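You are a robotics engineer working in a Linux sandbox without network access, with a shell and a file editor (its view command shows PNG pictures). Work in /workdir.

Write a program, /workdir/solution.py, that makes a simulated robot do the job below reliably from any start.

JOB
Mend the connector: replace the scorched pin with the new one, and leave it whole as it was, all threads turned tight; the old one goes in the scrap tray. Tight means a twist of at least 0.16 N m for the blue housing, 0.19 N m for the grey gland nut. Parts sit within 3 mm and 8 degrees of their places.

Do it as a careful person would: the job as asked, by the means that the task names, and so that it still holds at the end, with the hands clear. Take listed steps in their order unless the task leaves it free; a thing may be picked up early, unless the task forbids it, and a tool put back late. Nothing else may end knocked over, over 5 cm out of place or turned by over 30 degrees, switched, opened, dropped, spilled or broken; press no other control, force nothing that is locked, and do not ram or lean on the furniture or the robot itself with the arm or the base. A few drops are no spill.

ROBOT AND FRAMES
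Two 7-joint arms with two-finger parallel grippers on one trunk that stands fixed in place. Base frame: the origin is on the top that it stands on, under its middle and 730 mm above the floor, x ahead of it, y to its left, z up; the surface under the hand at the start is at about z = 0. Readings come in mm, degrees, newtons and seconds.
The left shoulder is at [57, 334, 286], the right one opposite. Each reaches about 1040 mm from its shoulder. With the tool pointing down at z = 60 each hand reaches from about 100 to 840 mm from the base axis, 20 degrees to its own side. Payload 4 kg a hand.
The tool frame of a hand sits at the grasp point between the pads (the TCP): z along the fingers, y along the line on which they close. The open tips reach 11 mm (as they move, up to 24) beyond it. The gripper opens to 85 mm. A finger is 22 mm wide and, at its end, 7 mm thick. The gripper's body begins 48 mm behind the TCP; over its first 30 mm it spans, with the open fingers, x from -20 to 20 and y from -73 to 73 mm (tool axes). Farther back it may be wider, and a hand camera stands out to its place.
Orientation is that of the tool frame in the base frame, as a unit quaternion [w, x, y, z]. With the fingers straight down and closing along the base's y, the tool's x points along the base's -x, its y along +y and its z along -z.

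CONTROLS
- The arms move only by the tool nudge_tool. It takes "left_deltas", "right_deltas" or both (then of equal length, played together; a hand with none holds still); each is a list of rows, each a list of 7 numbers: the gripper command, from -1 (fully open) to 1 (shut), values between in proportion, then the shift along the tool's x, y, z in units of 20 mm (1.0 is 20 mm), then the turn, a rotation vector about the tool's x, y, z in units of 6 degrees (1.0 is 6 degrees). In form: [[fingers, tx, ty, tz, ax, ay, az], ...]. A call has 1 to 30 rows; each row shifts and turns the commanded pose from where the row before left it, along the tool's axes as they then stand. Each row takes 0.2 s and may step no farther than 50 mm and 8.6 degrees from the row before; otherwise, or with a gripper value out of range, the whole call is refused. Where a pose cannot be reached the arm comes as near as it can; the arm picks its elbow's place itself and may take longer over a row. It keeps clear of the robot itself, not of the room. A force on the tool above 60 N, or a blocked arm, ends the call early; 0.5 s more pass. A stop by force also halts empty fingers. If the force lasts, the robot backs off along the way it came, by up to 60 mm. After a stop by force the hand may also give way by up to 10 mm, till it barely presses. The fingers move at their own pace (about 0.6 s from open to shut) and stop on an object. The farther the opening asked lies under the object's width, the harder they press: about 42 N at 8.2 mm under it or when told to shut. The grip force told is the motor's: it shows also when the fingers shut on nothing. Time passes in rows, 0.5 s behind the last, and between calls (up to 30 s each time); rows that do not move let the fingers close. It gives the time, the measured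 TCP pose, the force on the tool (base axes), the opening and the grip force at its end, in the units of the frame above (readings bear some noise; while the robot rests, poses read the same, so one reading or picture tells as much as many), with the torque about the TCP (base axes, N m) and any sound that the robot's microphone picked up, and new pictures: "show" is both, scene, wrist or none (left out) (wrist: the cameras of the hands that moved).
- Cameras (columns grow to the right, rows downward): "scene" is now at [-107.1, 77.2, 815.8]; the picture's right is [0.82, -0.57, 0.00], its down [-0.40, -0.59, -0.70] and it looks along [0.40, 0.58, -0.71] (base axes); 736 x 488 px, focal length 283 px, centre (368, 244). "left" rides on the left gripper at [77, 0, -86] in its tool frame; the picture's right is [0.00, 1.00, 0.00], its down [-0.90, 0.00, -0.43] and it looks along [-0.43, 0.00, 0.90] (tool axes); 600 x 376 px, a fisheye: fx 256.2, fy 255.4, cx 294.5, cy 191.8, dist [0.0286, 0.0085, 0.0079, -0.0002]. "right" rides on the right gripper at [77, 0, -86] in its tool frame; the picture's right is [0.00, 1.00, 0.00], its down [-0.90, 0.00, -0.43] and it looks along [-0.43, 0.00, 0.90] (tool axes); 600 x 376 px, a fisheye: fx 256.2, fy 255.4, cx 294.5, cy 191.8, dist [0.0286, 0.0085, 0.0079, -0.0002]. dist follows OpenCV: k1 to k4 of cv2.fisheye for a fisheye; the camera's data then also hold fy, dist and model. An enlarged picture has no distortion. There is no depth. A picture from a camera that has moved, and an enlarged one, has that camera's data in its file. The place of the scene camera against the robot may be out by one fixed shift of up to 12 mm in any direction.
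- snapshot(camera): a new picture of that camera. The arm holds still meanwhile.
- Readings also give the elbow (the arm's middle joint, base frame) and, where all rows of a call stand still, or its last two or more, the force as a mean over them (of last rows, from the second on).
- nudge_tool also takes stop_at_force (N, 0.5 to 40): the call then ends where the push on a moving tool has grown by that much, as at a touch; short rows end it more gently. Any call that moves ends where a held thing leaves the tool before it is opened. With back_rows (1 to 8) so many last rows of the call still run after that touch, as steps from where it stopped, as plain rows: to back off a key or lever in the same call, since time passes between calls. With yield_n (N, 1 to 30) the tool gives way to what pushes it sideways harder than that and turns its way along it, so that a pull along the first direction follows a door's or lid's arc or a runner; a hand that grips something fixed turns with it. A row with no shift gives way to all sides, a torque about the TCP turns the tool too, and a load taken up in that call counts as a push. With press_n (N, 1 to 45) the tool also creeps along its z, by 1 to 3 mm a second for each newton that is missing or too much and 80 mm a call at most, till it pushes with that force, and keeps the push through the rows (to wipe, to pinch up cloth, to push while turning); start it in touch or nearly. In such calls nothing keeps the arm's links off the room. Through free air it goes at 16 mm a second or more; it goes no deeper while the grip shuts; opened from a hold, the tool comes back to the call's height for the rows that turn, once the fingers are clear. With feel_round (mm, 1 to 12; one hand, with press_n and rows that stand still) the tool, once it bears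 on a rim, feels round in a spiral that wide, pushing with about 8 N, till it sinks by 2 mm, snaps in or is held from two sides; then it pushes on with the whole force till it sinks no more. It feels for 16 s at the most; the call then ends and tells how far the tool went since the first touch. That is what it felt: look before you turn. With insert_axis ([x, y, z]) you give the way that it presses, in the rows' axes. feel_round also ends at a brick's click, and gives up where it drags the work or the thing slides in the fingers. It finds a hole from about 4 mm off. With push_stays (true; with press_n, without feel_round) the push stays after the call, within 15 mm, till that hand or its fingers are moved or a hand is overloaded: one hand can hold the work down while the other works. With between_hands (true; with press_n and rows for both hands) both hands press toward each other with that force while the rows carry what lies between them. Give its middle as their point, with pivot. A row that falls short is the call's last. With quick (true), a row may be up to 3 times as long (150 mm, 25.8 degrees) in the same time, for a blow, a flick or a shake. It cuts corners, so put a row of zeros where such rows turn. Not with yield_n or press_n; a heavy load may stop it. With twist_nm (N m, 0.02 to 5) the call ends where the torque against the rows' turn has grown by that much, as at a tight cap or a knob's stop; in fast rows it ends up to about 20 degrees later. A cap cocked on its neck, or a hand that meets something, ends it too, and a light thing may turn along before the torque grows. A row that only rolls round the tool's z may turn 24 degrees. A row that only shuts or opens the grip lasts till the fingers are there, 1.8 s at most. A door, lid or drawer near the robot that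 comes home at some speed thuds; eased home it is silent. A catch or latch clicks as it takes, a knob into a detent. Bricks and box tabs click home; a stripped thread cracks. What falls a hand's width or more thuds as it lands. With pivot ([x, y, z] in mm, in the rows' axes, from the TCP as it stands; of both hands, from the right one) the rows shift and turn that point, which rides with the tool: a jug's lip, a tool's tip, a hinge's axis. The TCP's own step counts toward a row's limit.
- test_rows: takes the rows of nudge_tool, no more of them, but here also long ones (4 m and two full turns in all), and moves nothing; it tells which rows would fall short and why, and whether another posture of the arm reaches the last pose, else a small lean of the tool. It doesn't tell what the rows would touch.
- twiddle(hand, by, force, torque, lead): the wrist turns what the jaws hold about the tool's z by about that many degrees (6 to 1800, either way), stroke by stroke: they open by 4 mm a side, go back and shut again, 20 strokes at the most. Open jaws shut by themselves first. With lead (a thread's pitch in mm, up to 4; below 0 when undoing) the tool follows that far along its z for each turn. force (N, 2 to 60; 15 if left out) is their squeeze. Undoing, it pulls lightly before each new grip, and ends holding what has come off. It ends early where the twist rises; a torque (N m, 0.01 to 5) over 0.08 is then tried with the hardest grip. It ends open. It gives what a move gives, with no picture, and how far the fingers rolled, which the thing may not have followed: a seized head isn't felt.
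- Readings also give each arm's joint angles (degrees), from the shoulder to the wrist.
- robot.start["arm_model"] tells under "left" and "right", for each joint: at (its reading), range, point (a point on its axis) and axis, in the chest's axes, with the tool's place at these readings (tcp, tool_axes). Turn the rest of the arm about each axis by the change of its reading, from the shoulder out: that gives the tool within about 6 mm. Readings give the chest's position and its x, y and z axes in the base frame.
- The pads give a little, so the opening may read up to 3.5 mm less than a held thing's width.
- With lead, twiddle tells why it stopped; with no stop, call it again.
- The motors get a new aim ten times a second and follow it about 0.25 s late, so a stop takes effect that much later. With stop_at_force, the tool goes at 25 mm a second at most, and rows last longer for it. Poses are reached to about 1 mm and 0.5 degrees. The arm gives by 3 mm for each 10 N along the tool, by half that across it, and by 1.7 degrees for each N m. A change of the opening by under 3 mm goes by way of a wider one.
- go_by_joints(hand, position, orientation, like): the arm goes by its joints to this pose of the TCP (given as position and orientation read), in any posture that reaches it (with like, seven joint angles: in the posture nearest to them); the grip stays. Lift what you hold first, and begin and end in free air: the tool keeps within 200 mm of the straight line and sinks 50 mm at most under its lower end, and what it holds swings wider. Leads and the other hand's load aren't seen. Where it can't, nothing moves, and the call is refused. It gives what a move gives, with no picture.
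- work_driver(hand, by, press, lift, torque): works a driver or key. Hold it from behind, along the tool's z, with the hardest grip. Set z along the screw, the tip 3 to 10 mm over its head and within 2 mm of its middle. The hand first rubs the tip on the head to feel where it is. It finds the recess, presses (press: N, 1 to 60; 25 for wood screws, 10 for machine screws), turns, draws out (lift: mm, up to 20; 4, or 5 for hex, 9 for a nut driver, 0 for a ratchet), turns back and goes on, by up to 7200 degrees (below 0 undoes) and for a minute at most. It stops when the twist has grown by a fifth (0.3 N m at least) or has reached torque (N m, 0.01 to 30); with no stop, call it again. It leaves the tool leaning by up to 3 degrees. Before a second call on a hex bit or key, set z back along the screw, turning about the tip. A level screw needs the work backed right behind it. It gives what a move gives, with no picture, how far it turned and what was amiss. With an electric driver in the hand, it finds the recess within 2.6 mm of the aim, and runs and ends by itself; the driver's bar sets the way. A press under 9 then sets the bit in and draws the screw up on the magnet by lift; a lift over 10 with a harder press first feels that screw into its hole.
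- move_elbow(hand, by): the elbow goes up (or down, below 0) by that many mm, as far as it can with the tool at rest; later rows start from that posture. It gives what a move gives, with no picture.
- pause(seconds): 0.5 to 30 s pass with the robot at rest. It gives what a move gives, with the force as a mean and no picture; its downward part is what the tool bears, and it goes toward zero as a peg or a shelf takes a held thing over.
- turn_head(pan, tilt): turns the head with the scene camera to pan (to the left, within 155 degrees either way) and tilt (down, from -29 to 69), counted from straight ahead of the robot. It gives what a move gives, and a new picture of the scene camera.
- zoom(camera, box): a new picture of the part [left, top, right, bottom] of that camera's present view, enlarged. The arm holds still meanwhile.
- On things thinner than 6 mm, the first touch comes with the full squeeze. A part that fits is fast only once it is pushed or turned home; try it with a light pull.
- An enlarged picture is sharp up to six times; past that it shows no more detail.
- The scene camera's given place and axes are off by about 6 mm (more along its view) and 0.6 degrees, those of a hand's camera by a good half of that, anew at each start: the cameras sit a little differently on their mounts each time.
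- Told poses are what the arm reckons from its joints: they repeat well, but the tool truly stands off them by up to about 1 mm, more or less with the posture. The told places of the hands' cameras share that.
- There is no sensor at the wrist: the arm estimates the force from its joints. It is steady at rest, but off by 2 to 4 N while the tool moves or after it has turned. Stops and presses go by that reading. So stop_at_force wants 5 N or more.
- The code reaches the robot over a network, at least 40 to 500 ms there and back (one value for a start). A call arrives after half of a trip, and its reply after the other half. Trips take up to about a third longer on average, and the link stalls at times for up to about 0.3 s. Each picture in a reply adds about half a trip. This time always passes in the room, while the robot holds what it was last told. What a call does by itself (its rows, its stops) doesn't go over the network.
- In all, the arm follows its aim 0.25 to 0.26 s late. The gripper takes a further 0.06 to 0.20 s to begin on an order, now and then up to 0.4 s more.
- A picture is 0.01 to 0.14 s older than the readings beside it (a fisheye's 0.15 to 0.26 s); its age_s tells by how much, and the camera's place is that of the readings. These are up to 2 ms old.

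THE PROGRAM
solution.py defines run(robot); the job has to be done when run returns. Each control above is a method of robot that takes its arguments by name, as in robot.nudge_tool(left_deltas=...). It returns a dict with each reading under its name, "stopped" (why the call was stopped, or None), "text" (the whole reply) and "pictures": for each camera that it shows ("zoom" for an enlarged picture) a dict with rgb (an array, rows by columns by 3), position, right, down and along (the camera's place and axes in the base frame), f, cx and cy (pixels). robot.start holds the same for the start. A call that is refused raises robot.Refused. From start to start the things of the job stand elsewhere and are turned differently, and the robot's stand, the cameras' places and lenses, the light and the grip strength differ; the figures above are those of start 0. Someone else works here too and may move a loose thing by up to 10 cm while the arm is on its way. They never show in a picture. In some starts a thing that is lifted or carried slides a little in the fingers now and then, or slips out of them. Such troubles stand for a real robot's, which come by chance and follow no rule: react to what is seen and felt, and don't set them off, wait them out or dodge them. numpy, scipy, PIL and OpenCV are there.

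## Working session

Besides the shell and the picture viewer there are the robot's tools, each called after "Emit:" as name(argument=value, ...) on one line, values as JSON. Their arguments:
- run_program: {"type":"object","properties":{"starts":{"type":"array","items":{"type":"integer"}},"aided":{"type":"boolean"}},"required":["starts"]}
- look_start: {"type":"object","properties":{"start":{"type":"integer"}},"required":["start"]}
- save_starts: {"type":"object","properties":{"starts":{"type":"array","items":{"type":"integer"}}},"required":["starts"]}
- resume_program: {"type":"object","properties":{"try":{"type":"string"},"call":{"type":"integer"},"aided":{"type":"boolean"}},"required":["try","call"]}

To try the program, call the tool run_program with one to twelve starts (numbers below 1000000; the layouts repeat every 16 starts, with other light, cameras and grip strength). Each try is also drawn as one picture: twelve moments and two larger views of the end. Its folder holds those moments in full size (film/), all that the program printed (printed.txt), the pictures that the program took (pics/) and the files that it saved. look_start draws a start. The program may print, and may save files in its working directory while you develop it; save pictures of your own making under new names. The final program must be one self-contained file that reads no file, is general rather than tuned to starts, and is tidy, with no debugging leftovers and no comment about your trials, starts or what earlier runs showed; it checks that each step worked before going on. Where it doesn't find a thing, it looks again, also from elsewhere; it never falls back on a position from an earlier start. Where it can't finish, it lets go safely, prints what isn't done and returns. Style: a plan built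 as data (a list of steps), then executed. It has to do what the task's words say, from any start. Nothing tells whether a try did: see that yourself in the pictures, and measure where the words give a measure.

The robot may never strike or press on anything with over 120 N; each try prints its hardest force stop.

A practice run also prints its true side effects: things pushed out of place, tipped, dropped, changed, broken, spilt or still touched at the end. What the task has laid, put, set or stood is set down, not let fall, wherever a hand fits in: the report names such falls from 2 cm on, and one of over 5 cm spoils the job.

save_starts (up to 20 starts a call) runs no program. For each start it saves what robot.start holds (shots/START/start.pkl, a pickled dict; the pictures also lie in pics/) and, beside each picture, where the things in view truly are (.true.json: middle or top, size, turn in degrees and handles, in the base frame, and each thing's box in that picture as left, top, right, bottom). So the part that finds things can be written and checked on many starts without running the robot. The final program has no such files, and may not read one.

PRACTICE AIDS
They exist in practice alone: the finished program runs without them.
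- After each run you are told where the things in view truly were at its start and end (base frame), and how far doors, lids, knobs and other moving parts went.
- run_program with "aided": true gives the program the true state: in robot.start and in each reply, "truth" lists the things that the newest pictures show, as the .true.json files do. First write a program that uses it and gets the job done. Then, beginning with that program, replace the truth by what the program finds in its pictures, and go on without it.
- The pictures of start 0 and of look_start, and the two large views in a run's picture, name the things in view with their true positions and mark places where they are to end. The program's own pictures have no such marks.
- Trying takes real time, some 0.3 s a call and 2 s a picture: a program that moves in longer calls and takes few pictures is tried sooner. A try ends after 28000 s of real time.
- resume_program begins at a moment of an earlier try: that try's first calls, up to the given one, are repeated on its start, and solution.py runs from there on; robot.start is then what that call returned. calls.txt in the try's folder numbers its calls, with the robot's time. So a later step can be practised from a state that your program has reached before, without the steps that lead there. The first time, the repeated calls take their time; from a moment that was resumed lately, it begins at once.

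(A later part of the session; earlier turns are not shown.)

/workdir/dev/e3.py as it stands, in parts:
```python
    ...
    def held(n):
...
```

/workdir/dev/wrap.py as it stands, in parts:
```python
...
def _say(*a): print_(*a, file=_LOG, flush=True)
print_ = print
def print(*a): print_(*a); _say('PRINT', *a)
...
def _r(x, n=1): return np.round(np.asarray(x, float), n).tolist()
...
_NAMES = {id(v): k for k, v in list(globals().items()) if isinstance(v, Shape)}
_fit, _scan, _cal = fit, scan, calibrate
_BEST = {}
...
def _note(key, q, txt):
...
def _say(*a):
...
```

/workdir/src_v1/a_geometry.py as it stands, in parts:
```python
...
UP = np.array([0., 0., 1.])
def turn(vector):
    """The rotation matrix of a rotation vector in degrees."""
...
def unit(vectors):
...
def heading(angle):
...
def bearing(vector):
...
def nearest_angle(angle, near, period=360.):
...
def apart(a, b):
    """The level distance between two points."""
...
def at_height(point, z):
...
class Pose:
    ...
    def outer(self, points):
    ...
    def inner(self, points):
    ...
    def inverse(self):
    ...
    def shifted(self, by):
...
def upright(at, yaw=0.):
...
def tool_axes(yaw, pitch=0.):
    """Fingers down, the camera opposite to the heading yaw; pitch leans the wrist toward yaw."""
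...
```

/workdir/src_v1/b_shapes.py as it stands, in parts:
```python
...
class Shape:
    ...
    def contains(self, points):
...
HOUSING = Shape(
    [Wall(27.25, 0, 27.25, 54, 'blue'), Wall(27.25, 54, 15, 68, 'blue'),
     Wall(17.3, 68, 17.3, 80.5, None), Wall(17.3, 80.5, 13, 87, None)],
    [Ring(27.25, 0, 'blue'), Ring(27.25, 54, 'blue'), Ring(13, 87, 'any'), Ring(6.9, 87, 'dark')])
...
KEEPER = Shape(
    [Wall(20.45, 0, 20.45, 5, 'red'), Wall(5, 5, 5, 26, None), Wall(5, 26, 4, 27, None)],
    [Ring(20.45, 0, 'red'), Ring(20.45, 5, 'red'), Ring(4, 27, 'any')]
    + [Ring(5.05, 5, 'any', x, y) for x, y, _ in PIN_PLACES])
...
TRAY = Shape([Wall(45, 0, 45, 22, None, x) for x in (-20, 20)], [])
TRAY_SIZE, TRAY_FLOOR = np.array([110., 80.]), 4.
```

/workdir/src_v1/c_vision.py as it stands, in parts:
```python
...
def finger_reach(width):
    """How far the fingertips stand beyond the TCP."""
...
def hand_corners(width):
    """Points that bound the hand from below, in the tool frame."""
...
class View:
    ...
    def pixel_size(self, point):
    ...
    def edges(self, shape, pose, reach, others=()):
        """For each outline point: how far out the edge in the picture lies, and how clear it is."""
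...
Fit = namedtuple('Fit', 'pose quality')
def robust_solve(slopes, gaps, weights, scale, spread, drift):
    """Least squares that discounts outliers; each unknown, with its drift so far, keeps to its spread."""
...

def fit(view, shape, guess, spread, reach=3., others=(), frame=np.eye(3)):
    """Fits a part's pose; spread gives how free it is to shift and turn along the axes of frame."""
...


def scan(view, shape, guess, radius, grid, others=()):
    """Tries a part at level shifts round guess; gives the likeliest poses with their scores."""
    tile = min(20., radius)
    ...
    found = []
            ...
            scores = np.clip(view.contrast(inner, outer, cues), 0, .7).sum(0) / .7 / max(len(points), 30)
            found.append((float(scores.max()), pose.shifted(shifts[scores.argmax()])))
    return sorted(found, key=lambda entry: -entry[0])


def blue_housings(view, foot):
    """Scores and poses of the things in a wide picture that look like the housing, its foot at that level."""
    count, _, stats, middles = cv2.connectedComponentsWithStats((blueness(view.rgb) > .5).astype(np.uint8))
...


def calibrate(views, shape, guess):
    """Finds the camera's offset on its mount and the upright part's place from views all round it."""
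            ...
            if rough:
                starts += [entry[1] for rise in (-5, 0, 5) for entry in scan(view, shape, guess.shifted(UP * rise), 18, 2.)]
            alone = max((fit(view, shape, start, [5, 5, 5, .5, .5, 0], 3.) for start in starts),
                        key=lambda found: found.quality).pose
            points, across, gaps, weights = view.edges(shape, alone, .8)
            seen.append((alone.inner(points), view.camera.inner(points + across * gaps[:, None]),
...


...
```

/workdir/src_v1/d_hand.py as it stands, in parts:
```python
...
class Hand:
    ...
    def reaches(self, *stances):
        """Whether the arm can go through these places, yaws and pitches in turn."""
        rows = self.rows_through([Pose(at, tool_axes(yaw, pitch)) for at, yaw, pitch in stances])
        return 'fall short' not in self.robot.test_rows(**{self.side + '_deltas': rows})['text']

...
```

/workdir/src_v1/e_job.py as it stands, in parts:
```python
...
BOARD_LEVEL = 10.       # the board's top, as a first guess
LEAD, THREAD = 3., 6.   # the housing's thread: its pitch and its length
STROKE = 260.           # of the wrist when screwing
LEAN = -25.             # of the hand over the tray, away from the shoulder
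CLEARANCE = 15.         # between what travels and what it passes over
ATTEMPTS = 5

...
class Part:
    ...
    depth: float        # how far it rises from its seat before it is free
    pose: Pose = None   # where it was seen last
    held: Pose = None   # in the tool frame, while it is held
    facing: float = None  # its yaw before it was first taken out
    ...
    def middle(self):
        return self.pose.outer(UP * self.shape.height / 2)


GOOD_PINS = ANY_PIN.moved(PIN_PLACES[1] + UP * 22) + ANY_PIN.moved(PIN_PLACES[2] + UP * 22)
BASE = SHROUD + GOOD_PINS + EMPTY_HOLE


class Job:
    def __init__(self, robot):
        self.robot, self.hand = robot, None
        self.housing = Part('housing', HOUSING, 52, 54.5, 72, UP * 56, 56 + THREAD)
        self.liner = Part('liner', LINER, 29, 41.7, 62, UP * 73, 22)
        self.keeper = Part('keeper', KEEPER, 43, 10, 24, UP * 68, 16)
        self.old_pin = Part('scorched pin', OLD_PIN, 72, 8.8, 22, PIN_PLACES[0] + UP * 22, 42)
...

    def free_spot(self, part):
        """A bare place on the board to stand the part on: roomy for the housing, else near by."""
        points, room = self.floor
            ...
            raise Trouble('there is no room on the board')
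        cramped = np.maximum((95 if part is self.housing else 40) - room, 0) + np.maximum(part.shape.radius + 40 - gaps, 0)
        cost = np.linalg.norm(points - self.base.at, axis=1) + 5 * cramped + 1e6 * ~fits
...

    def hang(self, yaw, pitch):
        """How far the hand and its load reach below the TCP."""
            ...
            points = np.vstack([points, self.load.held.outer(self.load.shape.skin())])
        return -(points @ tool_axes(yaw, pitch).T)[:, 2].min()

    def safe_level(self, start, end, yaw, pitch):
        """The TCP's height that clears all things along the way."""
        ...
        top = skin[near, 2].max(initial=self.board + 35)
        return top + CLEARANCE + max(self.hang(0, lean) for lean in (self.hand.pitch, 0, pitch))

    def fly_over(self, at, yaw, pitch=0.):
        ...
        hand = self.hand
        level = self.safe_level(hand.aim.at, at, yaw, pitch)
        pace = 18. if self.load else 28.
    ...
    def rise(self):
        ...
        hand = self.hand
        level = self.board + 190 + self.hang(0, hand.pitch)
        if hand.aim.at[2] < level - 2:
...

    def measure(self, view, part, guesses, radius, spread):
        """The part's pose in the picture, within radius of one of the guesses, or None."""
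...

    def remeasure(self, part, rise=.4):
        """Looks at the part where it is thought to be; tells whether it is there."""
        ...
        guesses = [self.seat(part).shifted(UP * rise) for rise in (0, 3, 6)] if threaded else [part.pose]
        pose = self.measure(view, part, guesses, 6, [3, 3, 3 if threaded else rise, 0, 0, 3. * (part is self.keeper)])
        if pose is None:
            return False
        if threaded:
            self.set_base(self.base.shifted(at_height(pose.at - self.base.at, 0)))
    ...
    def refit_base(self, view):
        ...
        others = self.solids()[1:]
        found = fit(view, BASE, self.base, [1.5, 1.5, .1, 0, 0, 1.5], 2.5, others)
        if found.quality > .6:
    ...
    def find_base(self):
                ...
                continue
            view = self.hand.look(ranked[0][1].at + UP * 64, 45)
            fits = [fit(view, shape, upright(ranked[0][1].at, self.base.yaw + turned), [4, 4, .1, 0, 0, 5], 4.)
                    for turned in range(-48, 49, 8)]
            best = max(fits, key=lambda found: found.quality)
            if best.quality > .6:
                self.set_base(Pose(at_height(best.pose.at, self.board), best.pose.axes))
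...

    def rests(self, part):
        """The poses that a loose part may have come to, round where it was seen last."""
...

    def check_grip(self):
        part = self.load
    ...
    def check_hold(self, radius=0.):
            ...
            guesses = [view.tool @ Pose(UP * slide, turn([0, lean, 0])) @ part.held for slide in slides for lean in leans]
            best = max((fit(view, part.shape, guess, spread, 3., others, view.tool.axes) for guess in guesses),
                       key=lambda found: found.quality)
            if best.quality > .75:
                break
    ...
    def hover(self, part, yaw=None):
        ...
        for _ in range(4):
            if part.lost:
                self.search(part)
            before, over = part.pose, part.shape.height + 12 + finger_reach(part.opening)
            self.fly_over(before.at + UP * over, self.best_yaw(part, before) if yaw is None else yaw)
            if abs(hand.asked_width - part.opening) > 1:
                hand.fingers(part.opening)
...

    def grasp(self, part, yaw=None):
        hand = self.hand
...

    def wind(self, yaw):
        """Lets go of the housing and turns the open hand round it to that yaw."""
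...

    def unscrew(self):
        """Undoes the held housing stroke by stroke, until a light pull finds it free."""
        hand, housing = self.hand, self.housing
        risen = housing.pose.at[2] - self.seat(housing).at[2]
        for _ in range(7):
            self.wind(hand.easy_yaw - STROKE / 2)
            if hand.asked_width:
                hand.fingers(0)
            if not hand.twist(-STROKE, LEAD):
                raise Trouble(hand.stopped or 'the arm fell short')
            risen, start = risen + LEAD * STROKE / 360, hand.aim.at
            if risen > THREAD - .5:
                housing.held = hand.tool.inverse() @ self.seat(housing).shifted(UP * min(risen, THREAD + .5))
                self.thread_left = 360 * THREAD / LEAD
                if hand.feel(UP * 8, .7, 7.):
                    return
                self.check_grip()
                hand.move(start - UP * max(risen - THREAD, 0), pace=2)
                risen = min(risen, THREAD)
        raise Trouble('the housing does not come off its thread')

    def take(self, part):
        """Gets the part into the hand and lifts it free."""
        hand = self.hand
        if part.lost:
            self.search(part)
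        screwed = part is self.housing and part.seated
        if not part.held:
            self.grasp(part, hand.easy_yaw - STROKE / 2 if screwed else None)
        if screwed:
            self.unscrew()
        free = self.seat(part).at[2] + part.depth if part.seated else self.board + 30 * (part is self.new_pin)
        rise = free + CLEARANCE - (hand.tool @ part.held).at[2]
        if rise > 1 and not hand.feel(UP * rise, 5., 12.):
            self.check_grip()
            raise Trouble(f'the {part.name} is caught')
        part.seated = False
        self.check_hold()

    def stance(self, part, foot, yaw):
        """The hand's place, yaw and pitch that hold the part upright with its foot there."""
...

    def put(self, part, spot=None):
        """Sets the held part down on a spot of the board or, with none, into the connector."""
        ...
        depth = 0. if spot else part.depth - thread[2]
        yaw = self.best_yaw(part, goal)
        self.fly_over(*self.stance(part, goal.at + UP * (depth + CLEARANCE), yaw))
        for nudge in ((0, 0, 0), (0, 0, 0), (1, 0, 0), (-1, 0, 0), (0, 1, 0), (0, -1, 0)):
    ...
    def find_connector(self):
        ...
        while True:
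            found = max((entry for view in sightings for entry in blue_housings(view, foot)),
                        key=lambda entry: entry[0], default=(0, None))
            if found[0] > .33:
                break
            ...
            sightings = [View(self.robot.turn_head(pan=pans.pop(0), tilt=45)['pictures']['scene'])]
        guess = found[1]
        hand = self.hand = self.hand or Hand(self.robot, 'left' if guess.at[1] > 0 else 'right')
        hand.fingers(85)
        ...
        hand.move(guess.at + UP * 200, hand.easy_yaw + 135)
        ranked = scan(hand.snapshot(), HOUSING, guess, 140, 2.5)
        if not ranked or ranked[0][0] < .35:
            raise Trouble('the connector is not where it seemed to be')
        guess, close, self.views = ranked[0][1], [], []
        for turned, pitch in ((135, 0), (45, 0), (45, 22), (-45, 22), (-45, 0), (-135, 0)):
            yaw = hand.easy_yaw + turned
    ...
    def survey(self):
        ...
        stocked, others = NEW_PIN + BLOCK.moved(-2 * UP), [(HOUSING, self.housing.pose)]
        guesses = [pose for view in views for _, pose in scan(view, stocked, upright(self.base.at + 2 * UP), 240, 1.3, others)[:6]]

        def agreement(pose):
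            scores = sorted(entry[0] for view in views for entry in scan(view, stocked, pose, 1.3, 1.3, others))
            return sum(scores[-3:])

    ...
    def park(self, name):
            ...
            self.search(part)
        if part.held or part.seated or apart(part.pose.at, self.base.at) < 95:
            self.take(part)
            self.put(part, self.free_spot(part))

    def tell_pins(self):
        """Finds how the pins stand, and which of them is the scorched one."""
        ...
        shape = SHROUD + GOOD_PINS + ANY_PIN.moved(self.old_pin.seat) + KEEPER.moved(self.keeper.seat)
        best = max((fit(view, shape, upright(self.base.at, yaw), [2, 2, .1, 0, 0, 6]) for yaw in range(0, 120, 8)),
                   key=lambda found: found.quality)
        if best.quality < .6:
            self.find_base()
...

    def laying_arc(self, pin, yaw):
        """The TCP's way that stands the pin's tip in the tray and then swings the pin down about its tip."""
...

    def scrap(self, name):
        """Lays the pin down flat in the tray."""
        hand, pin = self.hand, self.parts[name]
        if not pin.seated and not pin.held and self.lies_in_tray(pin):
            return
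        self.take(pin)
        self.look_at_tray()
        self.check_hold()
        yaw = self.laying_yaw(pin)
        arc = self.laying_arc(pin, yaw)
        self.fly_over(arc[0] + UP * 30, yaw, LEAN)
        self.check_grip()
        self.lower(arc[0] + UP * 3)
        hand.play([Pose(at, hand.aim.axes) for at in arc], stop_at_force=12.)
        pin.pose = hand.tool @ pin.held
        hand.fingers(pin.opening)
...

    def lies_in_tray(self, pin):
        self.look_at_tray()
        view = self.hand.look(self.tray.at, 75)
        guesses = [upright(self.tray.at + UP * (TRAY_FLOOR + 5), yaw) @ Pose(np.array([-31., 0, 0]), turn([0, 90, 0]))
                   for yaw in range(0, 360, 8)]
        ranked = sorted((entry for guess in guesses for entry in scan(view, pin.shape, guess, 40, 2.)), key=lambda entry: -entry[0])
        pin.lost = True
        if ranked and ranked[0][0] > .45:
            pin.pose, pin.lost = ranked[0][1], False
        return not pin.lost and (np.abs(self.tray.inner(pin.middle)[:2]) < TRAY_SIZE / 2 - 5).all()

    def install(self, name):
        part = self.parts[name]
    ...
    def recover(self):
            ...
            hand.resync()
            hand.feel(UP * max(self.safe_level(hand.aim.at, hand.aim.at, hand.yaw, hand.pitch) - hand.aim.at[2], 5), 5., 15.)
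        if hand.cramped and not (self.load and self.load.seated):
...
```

```bash
cd /workdir && python3 - <<'E'
def sub(s, a, b, new):
    i=s.index(a); j=s.index(b,i); return s[:i]+new+s[j:]
def rep(s, old, new, n=1):
    assert s.count(old)>=1 and (n is None or s.count(old)==n), (old, s.count(old)); return s.replace(old,new)

# ---- vision: fit over several views
p='src/c_vision.py'; s=open(p).read()
s=sub(s,"def fit(view, shape","def scan(",'''def fit(views, shape, guess, spread, reach=3., others=(), frame=np.eye(3)):
    """Fits a part's pose; spread gives how free it is to shift and turn along the axes of frame."""
    pose, drift, spread = guess, np.zeros(6), np.maximum(np.array(spread, float), 1e-3)
    finest = max(.7, 1.5 * views[0].pixel_size(guess.at))
    for band in [*np.geomspace(max(reach, finest), finest, 5), finest]:
        points, across, gaps, weights = map(np.concatenate, zip(*(view.edges(shape, pose, band, others) for view in views)))
        middle = pose.outer(UP * shape.height / 2)
        slopes = np.hstack([across @ frame, np.radians(np.cross(points - middle, across)) @ frame])
        step = robust_solve(slopes, gaps, weights, band / 4, spread, drift)
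        drift += step
        rotation = turn(frame @ step[3:])
        pose = Pose(middle + frame @ step[:3] + rotation @ (pose.at - middle), rotation @ pose.axes)
    hits = weights * (np.abs(gaps - slopes @ step) < finest * .5)
    return Fit(pose, float(hits.sum() / max(len(hits), 40 * len(views))))


def best_fit(fits):
    return max(fits, key=lambda found: found.quality, default=Fit(None, 0.))


def ranking(scans):
    """The fits of several scans together, the best first."""
    return sorted((found for fits in scans for found in fits), key=lambda found: -found.quality)


''')
s=rep(s,'''gives the likeliest poses with their scores."""''','''gives rough fits, the best first."""''')
s=rep(s,"""            found.append((float(scores.max()), pose.shifted(shifts[scores.argmax()])))
    return sorted(found, key=lambda entry: -entry[0])
""","""            found.append(Fit(pose.shifted(shifts[scores.argmax()]), float(scores.max())))
    return ranking([found])


def locate(views, shape, guesses, grid, others):
    \"\"\"Fits a part in any posture to two views; guesses are poses, each with a radius to search.\"\"\"
    tried, fits = [], []
    for pose, _ in ranking(scan(views[0], shape, guess, radius, grid, others)[:3] for guess, radius in guesses):
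        ends = pose.outer([[0, 0, 0], [0, 0, shape.height]])
        if len(tried) >= 16 or any(np.abs(ends - before).max() < 7 for before in tried):
            continue
        tried.append(ends)
        ray = unit(views[0].camera.at - ends.mean(0))
        for along, _ in ranking(scan(views[1], shape, pose.shifted(ray * step), grid, grid, others)
                                for step in range(-16, 72, 4))[:1]:
            rough = fit(views, shape, along, [4, 4, 6, 15, 15, 15], 4., others)
            fits.append(fit(views, shape, rough.pose, [4, 4, 6, 15, 15, 15], 2.5, others))
    core = UP * shape.height * np.array([[.5], [.7], [.9]])
    return best_fit(found for found in fits
                    if not any(other.contains(pose.inner(found.pose.outer(core))).all() for other, pose in others))
""")
s=rep(s,'''"""Scores and poses of the things in a wide picture that look like the housing, its foot at that level."""''','''"""Rough fits to the things in a wide picture that look like the housing, its foot at that level."""''')
s=rep(s,"""                starts += [entry[1] for rise in (-5, 0, 5) for entry in scan(view, shape, guess.shifted(UP * rise), 18, 2.)]
            alone = max((fit(view, shape, start, [5, 5, 5, .5, .5, 0], 3.) for start in starts),
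                        key=lambda found: found.quality).pose
""","""                starts += [found.pose for rise in (-5, 0, 5) for found in scan(view, shape, guess.shifted(UP * rise), 18, 2.)]
            alone = best_fit(fit([view], shape, start, [5, 5, 5, .5, .5, 0]) for start in starts).pose
""")
open(p,'w').write(s)

# ---- hand
p='src/d_hand.py'; s=open(p).read()
s=rep(s,'''        """Whether the arm can go through these places, yaws and pitches in turn."""
        rows = self.rows_through([Pose(at, tool_axes(yaw, pitch)) for at, yaw, pitch in stances])
''','''        """Whether the arm can turn its wrist and then go through these places, yaws and pitches."""
        turning = [(self.aim.at, yaw, 0) for yaw in np.linspace(self.yaw, stances[0][1], 4)[1:]]
        rows = self.rows_through([Pose(at, tool_axes(yaw, pitch)) for at, yaw, pitch in [*turning, *stances]])
''')
open(p,'w').write(s)

# ---- job
p='src/e_job.py'; s=open(p).read()
s=rep(s,"""LEAN = -25.             # of the hand over the tray, away from the shoulder
""","""LEAN = -25.             # of the hand when it lays a part down, away from the shoulder
PITCHES = -35., 55.     # the hand's limits close to the board
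""")
s=rep(s,"ATTEMPTS = 5","ATTEMPTS = 8")
s=rep(s,"""    pose: Pose = None   # where it was seen last
""","""    lying: float = 90.  # its lean when it has fallen over
    pose: Pose = None   # where it was seen last
""")
s=rep(s,"""        return self.pose.outer(UP * self.shape.height / 2)

""","""        return self.pose.outer(UP * self.shape.height / 2)

    @property
    def pitch(self):
        \"\"\"The hand's pitch at which the held part stands upright.\"\"\"
        return float(np.degrees(np.arctan2(self.held.axis[0], -self.held.axis[2])))

    def resting(self, axes, point):
        \"\"\"Its pose with those axes, its middle over the point and its lowest edge level with it.\"\"\"
        lowest = (self.shape.skin() @ axes[2]).min()
        return Pose(at_height(point - axes[:, 2] * self.shape.height / 2, point[2] - lowest), axes)

""")
s=rep(s,"Part('keeper', KEEPER, 43, 10, 24, UP * 68, 16)","Part('keeper', KEEPER, 43, 10, 24, UP * 68, 16, lying=126)")
s=sub(s,"    def measure(self, view","    def remeasure(",'')
s=rep(s,"""        pose = self.measure(view, part, guesses, 6, [3, 3, 3 if threaded else rise, 0, 0, 3. * (part is self.keeper)])
        if pose is None:
            return False
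""","""        others, spread = self.solids(part), [3, 3, 3 if threaded else rise, 0, 0, 3. * (part is self.keeper)]
        rough = ranking(scan(view, part.shape, guess, 6, part.grid, others) for guess in guesses)
        pose, quality = best_fit(fit([view], part.shape, start, spread, 3., others)
                                 for start in [*guesses, *(found.pose for found in rough)])
        if quality < .62:
            return False
""")
s=rep(s,"found = fit(view, BASE,","found = fit([view], BASE,")
s=rep(s,"""            view = self.hand.look(ranked[0][1].at + UP * 64, 45)
            fits = [fit(view, shape, upright(ranked[0][1].at, self.base.yaw + turned), [4, 4, .1, 0, 0, 5], 4.)
                    for turned in range(-48, 49, 8)]
            best = max(fits, key=lambda found: found.quality)
""","""            view = self.hand.look(ranked[0].pose.at + UP * 64, 45)
            best = best_fit(fit([view], shape, upright(ranked[0].pose.at, self.base.yaw + turned), [4, 4, .1, 0, 0, 5], 4.)
                            for turned in range(-48, 49, 8))
""")
s=sub(s,"    def rests(self, part):","    def check_grip(self):",'''    def rests(self, part, point, radius):
        """Poses that a lost part may have come to, each with a radius: on the board, or in or on its seat."""
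        spins = [turn(UP * spin) for spin in range(0, 120, 15 if part is self.keeper else 120)]
        fallen = [turn(UP * way) @ turn([0, part.lying, 0]) for way in range(0, 360, 10)]
        rests = [(part.resting(axes, point), radius) for axes in spins + fallen]
        for seat in [self.seat(part).at] + [self.block.at + 2 * UP] * (part is self.new_pin):
            if apart(seat, point) < radius:
                rests += [(Pose(seat + UP * rise, axes), 6) for rise in np.arange(0, part.depth, 6) for axes in spins]
                rests += [(part.resting(turn(20 * heading(way)) @ axes, seat + UP * part.depth * share), 16)
                          for way in range(0, 360, 45) for share in (.3, .8) for axes in spins[::2]]
        return rests

    def search(self, part):
        """Looks for a part that is not where it was, from one pair of sides after another."""
        hand, point = self.hand, at_height(part.middle, self.board)
        part.lost, best = True, Fit(None, 0.)
        for radius, turns, enough in ((125, (-50, 50), .76), (125, (120, 0), .72), (210, (-120, -20), .66)):
            views = []
            for turned in turns:
                self.overview(point, hand.easy_yaw + turned)
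                views.append(hand.look(point + UP * 30, radius + 30))
            best = best_fit([best, locate(views, part.shape, self.rests(part, point, radius), part.grid, self.solids(part))])
            if best.quality > enough:
                break
        else:
            raise Trouble(f'the {part.name} is not to be seen')
        pose, seat = best.pose, self.seat(part).at
        part.pose, part.lost = pose if pose.lean > 6 else upright(pose.at, pose.yaw), False
        part.seated = pose.lean < 6 and apart(pose.at, seat) < 6 and pose.at[2] > seat[2] - 6
        if part is self.new_pin and pose.lean < 6 and pose.at[2] < self.board + 6:
            self.block = part.pose.shifted(-2 * UP)

''')
s=rep(s,"""            best = max((fit(view, part.shape, guess, spread, 3., others, view.tool.axes) for guess in guesses),
                       key=lambda found: found.quality)
""","""            best = best_fit(fit([view], part.shape, guess, spread, 3., others, view.tool.axes) for guess in guesses)
""")
s=rep(s,"""            if part.lost:
                self.search(part)
            before, over =""","""            if part.lost:
                self.search(part)
            if part.pose.lean > 6:
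                raise Trouble(f'the {part.name} does not stand upright')
            before, over =""")
s=sub(s,"    def grasp(self, part, yaw=None):","    def wind(self",'''    def slanted_grip(self, part, pose, pitches):
        """A place, yaw and pitch, within pitches, from which to grip the leaning or lying part, or None."""
        hand, skin, reach = self.hand, self.skin(part), finger_reach(part.width) - 10
        floor, grips = pose.outer(part.shape.skin())[:, 2].min(), []
        for side in (1, -1):
            yaw = nearest_angle(bearing(side * pose.axis), hand.easy_yaw)
            pitch = float(np.clip(side * pose.lean, *pitches))
            axes = tool_axes(yaw, pitch)
            at = pose.outer(UP * (part.grip - reach)) - axes[:, 2] * reach
            at[2] = max(at[2], floor + 1 - (hand_corners(part.width) @ axes[2]).min())
            if all(self.room_for_hand(skin, at + UP * rise, yaw, pitch, part.opening) for rise in range(0, 60, 10)):
                grips.append((at, yaw, pitch))
        grips.sort(key=lambda grip: abs(grip[1] - hand.easy_yaw))
        return next((grip for grip in grips if hand.reaches((grip[0] + UP * 100, *grip[1:]), grip)), None)

    def grasp_fallen(self, part):
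        """Grips a part that is not upright: so that it can be stood up, or else so that it can be laid elsewhere."""
        hand = self.hand
        to_stand = part is not self.old_pin or part.pose.lean < 35
        grip = to_stand and self.slanted_grip(part, part.pose, PITCHES) or self.slanted_grip(part, part.pose, (LEAN, LEAN))
        if not grip:
            part.lost = True
            raise Trouble(f'the {part.name} lies where the hand cannot get at it')
        at, yaw, pitch = grip
        hand.fingers(part.opening)
        self.fly_over(at + UP * 40, yaw, pitch)
        self.lower(at + UP * 8)
        hand.settle(np.zeros(3), at, .6)
        if not hand.feel(-UP * (9.5 if part.pose.lean > 60 and part.width < 20 else 8), 2., 6.):
            hand.move(hand.tool.at + UP * .5)
        part.lost = True
        self.close_on(part)

    def grasp(self, part, yaw=None):
        hand = self.hand
        self.hover(part, yaw)
        at = part.pose.at + UP * part.grip
        hand.move(at_height(at, hand.aim.at[2]))
        self.lower(at)
        hand.settle(np.zeros(3), at, .6)
        self.close_on(part)

    def close_on(self, part):
        hand = self.hand
        hand.fingers(0)
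        if abs(hand.width - part.width) > 3.5:
            hand.fingers(part.opening)
            hand.move(hand.aim.at + UP * 25)
            raise Trouble(f'the fingers did not close on the {part.name}')
        part.held, part.lost = hand.tool.inverse() @ part.pose, False
        part.held.at[1] = 0.
        if part.facing is None:
            part.facing = part.pose.yaw

''')
s=sub(s,"    def unscrew(self):","    def put(self",'''    def unscrew(self):
        """Undoes the held housing stroke by stroke, until a light pull finds it free."""
        hand, housing = self.hand, self.housing
        risen = housing.pose.at[2] - self.seat(housing).at[2]
        risen = max(risen, THREAD) if self.thread_left >= FULL_THREAD else risen
        for _ in range(10):
            stroke, start = STROKE, hand.aim.at
            if risen > THREAD - .5:
                housing.held = hand.tool.inverse() @ self.seat(housing).shifted(UP * risen)
                self.thread_left = FULL_THREAD
                if hand.feel(UP * 8, .7, 7.):
                    return
                self.check_grip()
                hand.move(start, pace=2)
                stroke, risen = STROKE / 4, THREAD
            self.wind(hand.easy_yaw - STROKE / 2)
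            if hand.asked_width:
                hand.fingers(0)
            if not hand.twist(-stroke, LEAD):
                raise Trouble(hand.stopped or 'the arm fell short')
            risen += LEAD * stroke / 360
        raise Trouble('the housing does not come off its thread')

    def take(self, part):
        """Gets the part into the hand, so that it can be held upright, and lifts it free."""
        hand = self.hand
        if part.lost:
            self.search(part)
        screwed = part is self.housing and part.seated
        if not part.held and part.pose.lean > 6:
            self.grasp_fallen(part)
        elif not part.held:
            self.grasp(part, hand.easy_yaw - STROKE / 2 if screwed else None)
        if screwed:
            self.unscrew()
        pose = hand.tool @ part.held
        free = self.board + 30 * (apart(pose.at, self.block.at) < 30)
        if apart(pose.at, self.base.at) < 30 and pose.at[2] > self.board + 15:
            free = self.seat(part).at[2] + part.depth
        rise = free + CLEARANCE - pose.outer(part.shape.skin())[:, 2].min()
        if not hand.feel(UP * max(rise, 8), 5., 12.):
            self.check_grip()
            raise Trouble(f'the {part.name} is caught')
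        part.seated = False
        self.check_hold()
        if part is not self.old_pin and not PITCHES[0] - 10 < part.pitch < PITCHES[1] + 10:
            self.lay_aside(part)
            raise Trouble(f'the {part.name} had to be laid down for a better grip')

    def laying_arc(self, part, point, yaw):
        """The TCP's way that lays the part on the point; an upright pin is stood on its tip and swung down about it."""
        axes = tool_axes(yaw, LEAN)
        axis, reach = axes @ part.held.axis, part.held.inner(UP * 17)[2]
        toward = heading(yaw) * np.sign(axis @ heading(yaw))
        tilt = np.arctan2(axis @ toward, axis[2])
        if part is not self.old_pin or tilt > np.radians(74):
            at = at_height(point - axes @ part.held.outer(UP * part.shape.height / 2), point[2] + self.hang(LEAN))
            return [at + UP * rise for rise in np.linspace(3, -2, 4)]
        tip = point + UP * 1.5 - toward * part.shape.height / 2
        return [tip + reach * (toward * np.sin(angle) + UP * np.cos(angle)) - axes @ part.held.outer(UP * reach)
                for angle in np.linspace(tilt, np.radians(74), 14)]

    def lay(self, part, point, yaws):
        """Lays the held part down on the point, at the first of the yaws where the hand is clear and in reach."""
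        hand, skin = self.hand, self.skin(part)
        skin = skin[skin[:, 2] > point[2] + TRAY.height]
        for yaw in yaws:
            arc = self.laying_arc(part, point, yaw)
            stances = [(at, yaw, LEAN) for at in (arc[0], arc[len(arc) // 2], arc[-1])]
            if all(self.room_for_hand(skin, *stance, part.opening) >= 12 for stance in stances) and hand.reaches(*stances):
                break
        else:
            raise Trouble(f'there is no way to lay the {part.name} down')
        self.fly_over(arc[0] + UP * 30, yaw, LEAN)
        self.check_grip()
        self.lower(arc[0] + UP * 3)
        hand.play([Pose(at, hand.aim.axes) for at in arc], stop_at_force=12.)
        part.pose = hand.tool @ part.held
        hand.fingers(part.opening)
        part.held, part.lost = None, True
        hand.move(hand.aim.at + UP * 30, pace=10)

    def lay_aside(self, part):
        """Lays a part that is held crosswise on the open board, pointing so that it can be stood up from there."""
        point = self.free_spot(part, 95).at

        def suits(yaw):
            pose = part.resting(tool_axes(yaw, LEAN) @ part.held.axes, point)
            return pose.lean < 70 or self.slanted_grip(part, pose, PITCHES)

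        self.lay(part, point, filter(suits, self.hand.easy_yaw + np.array([0, 45, -45, 90, -90, 135, -135])))

    def stance(self, part, foot, yaw):
        """The hand's place, yaw and pitch that hold the part upright with its foot there."""
        pitch = part.pitch * (abs(part.pitch) > .8)
        facing = bearing(tool_axes(yaw, pitch) @ part.held.axes[:, 0])
        if part is self.keeper and apart(foot, self.base.at) < 20:
            yaw += nearest_angle(self.base.yaw - facing, 0, 120)
        elif part is self.liner and apart(foot, self.base.at) < 20 and abs(pitch) < 12:
            as_before = nearest_angle(yaw + part.facing - facing, self.hand.easy_yaw)
            yaw = as_before if abs(as_before - self.hand.easy_yaw) < 150 else yaw
        return foot - tool_axes(yaw, pitch) @ part.held.at, yaw, pitch

    def slanted_yaw(self, part, foot):
        """The yaw with the most room at which the arm can stand a part there that it holds at a slant."""
        hand, skin = self.hand, self.skin(part)
        stances = [self.stance(part, foot, hand.easy_yaw + turned) for turned in sorted(range(-165, 166, 15), key=abs)]
        for at, yaw, pitch in sorted(stances, key=lambda stance: -self.room_for_hand(skin, *stance, part.opening)):
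            if hand.reaches((at + UP * 100, yaw, pitch), (at, yaw, pitch)):
                return yaw
        raise Trouble(f'the arm cannot stand the {part.name} up')

''')
s=rep(s,"        yaw = self.best_yaw(part, goal)\n","        yaw = self.best_yaw(part, goal) if abs(part.pitch) < 12 else self.slanted_yaw(part, goal.at)\n")
s=rep(s,"LEAD, THREAD = 3., 6.   # the housing's thread: its pitch and its length\n","LEAD, THREAD = 3., 6.   # the housing's thread: its pitch and its length\nFULL_THREAD = 360 * THREAD / LEAD\n")
s=rep(s,'''    def free_spot(self, part):
        """A bare place on the board to stand the part on: roomy for the housing, else near by."""''','''    def free_spot(self, part, wish):
        """A bare place on the board near the connector, if possible with that much room all round."""''')
s=rep(s,"np.maximum((95 if part is self.housing else 40) - room, 0)","np.maximum(wish - room, 0)")
s=rep(s,"""            self.put(part, self.free_spot(part))

    def tell""","""            self.put(part, self.free_spot(part, 95 if part is self.housing else 40))

    def tell""")
s=rep(s,"self.put(part, self.free_spot(part))","self.put(part, self.free_spot(part, 40))")
s=rep(s,"    def hang(self, yaw, pitch):","    def hang(self, pitch):")
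s=rep(s,"return -(points @ tool_axes(yaw, pitch).T)[:, 2].min()","return -(points @ tool_axes(0, pitch)[2]).min()")
s=rep(s,"self.hang(0, lean)","self.hang(lean)"); s=rep(s,"self.hang(0, hand.pitch)","self.hang(hand.pitch)")
s=rep(s,"def safe_level(self, start, end, yaw, pitch)","def safe_level(self, start, end, pitch)")
s=rep(s,"self.safe_level(hand.aim.at, at, yaw, pitch)","self.safe_level(hand.aim.at, at, pitch)")
s=rep(s,"self.safe_level(hand.aim.at, hand.aim.at, hand.yaw, hand.pitch)","self.safe_level(hand.aim.at, hand.aim.at, hand.pitch)")
s=rep(s,"""            found = max((entry for view in sightings for entry in blue_housings(view, foot)),
                        key=lambda entry: entry[0], default=(0, None))
            if found[0] > .33:""","""            guess, quality = best_fit(found for view in sightings for found in blue_housings(view, foot))
            if quality > .33:""")
s=rep(s,"        guess = found[1]\n","")
s=rep(s,"""        ranked = scan(hand.snapshot(), HOUSING, guess, 140, 2.5)
        if not ranked or ranked[0][0] < .35:
            raise Trouble('the connector is not where it seemed to be')
        guess, close, self.views = ranked[0][1], [], []
""","""        guess, quality = best_fit(scan(hand.snapshot(), HOUSING, guess, 140, 2.5))
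        if quality < .35:
            raise Trouble('the connector is not where it seemed to be')
        close, self.views = [], []
""")
s=rep(s,"for _, pose in scan(view, stocked,","for pose, _ in scan(view, stocked,")
s=rep(s,"scores = sorted(entry[0] for view in views for entry in scan(view, stocked, pose, 1.3, 1.3, others))\n            return sum(scores[-3:])","return sum(found.quality for found in ranking(scan(view, stocked, pose, 1.3, 1.3, others) for view in views)[:3])")
s=rep(s,"""        best = max((fit(view, shape, upright(self.base.at, yaw), [2, 2, .1, 0, 0, 6]) for yaw in range(0, 120, 8)),
                   key=lambda found: found.quality)
""","""        best = best_fit(fit([view], shape, upright(self.base.at, yaw), [2, 2, .1, 0, 0, 6]) for yaw in range(0, 120, 8))
""")
s=rep(s,"if part.held or part.seated or apart(part.pose.at, self.base.at) < 95:","if part.held or part.pose.lean > 6 or apart(part.pose.at, self.base.at) < 95:")
s=sub(s,"    def laying_arc(self, pin, yaw):","    def lies_in_tray(",'''    def scrap(self, name):
        """Lays the pin down flat in the tray."""
        hand, pin = self.hand, self.parts[name]
        if not pin.seated and not pin.held and apart(pin.middle, self.tray.at) < 70 and self.lies_in_tray(pin):
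            return
        self.take(pin)
        self.look_at_tray()
        self.check_hold()
        yaws = sorted(hand.easy_yaw + np.arange(-90, 91, 7.5),
                      key=lambda yaw: abs(nearest_angle(yaw - self.tray.yaw, 0, 180)) + abs(yaw - hand.easy_yaw) / 2)
        self.lay(pin, self.tray.at + UP * TRAY_FLOOR, yaws)
        if not self.lies_in_tray(pin):
            raise Trouble('the scorched pin is not in the tray')

''')
s=sub(s,"    def lies_in_tray(","    def install(",'''    def lies_in_tray(self, pin):
        self.look_at_tray()
        view, floor = self.hand.look(self.tray.at, 75), self.tray.at + UP * TRAY_FLOOR
        guesses = [pin.resting(turn(UP * way) @ turn([0, pin.lying, 0]), floor) for way in range(0, 360, 8)]
        pose, quality = best_fit(ranking(scan(view, pin.shape, guess, 40, 2.) for guess in guesses))
        pin.lost = quality < .45 or (np.abs(self.tray.inner(pose.outer(UP * 31))[:2]) > TRAY_SIZE / 2 - 5).any()
        if not pin.lost:
            pin.pose = pose
        return not pin.lost

''')
open(p,'w').write(s)

p='dev/wrap.py'; s=open(p).read()
s=sub(s,"def fit(view, shape","def calibrate",'''def fit(views, shape, guess, *a, **k):
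    f = _fit(views, shape, guess, *a, **k); view = views[0]
    h = view.tool.inverse() @ f.pose if view.tool else f.pose
    _note('fit ' + _NAMES.get(id(shape), 'mix'), f.quality, f'q={f.quality:.2f} at={_r(f.pose.at)} yaw={f.pose.yaw:.1f} lean={f.pose.lean:.1f} hand={_r(h.at)}')
    return f
_locate = locate
def locate(views, shape, guesses, grid, others):
    t = _time.process_time(); r = _locate(views, shape, guesses, grid, others); _BEST.clear()
    _pk.dump(([(v.picture, v.tool.at, v.tool.axes, v.width, v.camera.at, v.camera.axes) for v in views], _NAMES[id(shape)], [(g.at, g.axes, x) for g, x in guesses], grid,
              [([tuple(w) for w in o.walls], [tuple(w) for w in o.rings], p.at, p.axes) for o, p in others]), open(f'loc{_N[0]}.pkl', 'wb'))
    _say('   LOCATE', _NAMES[id(shape)], f'q={r.quality:.2f}', r.pose and f'mid={_r(r.pose.outer(UP * shape.height / 2))} lean={r.pose.lean:.0f} way={bearing(r.pose.axis):.0f}', f'{_time.process_time() - t:.0f}s')
    return r
''')
open(p,'w').write(s)
E
cat > dev/faults.py <<'E'

# ======== development fault injection (not part of the final program)
import random as _random
_rng = _random.Random(); _done = set()
_SLIP = dict(p=1., low=15, high=70, kick=6, only=None)
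def _slip(robot, name, k, caller):
    if name != 'nudge_tool' or not caller.startswith('feel<take') or not _JOB.load: return
    part = _JOB.load; key = (part.name, bool(part.seated))
    if key in _done or (_SLIP['only'] and key not in _SLIP['only']) or abs(_JOB.hand.pitch) > 3: return
    _done.add(key)
    if _rng.random() > _SLIP['p']: return
    h = _rng.uniform(_SLIP['low'], _SLIP['high']); n = int(np.ceil(h / 5))
    free = (part.depth - 6 * (part.name == 'housing') if part.seated else 28 * (part.name == 'new pin')) + 4
    d = heading(_rng.uniform(0, 360)) * _rng.uniform(0, _SLIP['kick']) * (h > free) / 20
    tilt = _rng.uniform(-1, 1) * _SLIP.get('tilt', 0) * (h > free + 6)
    _say('FAULT slip', key, round(h), _r(d * 20), round(tilt)); print_('FAULT slip', key, round(h))
    robot.nudge_tool(left_deltas=[[1, 0, 0, -h / n / 20, 0, 0, 0]] * n, stop_at_force=12); _N[0] += 1
    loose = 1 - 2 * (part.width + 3.2) / 85
    more = int(np.ceil(max(part.shape.height - part.grip + 28 - h, 10) / 5))
    robot.nudge_tool(left_deltas=[[1, d[0] / 5, d[1] / 5, 0, 0, tilt / 30, 0]] * 5 + [[loose, 0, 0, -.2, 0, 0, 0]] * 3 + [[loose, 0, 0, -.25, 0, 0, 0]] * more + [[loose, 0, 0, 0, 0, -tilt / 30, 0]] * 5); _N[0] += 1
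    r = robot.nudge_tool(left_deltas=[[1, 0, 0, 0, 0, 0, 0]])
    r['stopped'] = 'the held thing left the tool'
    return r
_HOOK = _slip
E
cat > dev/ev.py <<'E'
import sys,glob,re
# events of a batch: faults, prints, searches and the truth beside them
for d in sorted(glob.glob('/workdir/runs/%s*'%sys.argv[1]), key=lambda x:int(x.split('start')[-1])):
    print('==',d); T={}
    for i,l in enumerate(open(d+'/log.txt')):
        l=l.rstrip()
        m=re.match(r'\s+T (.*?) (\[.*)',l)
        if m: T[m.group(1)]=m.group(2)
        if l.startswith(('FAULT','PRINT')): print(i+1,l[:130])
        if 'LOCATE' in l:
            n={'HOUSING':['blue housing'],'LINER':['white liner','black cord clamp'],'KEEPER':['red pin keeper'],'OLD_PIN':['scorched pin'],'NEW_PIN':['new pin']}[l.split()[1]]
            print(i+1,l.strip(),' | T',*[T.get(x) for x in n])
E
./build.sh dev/wrap.py dev/faults.py
```

```text
1507 solution.py
```

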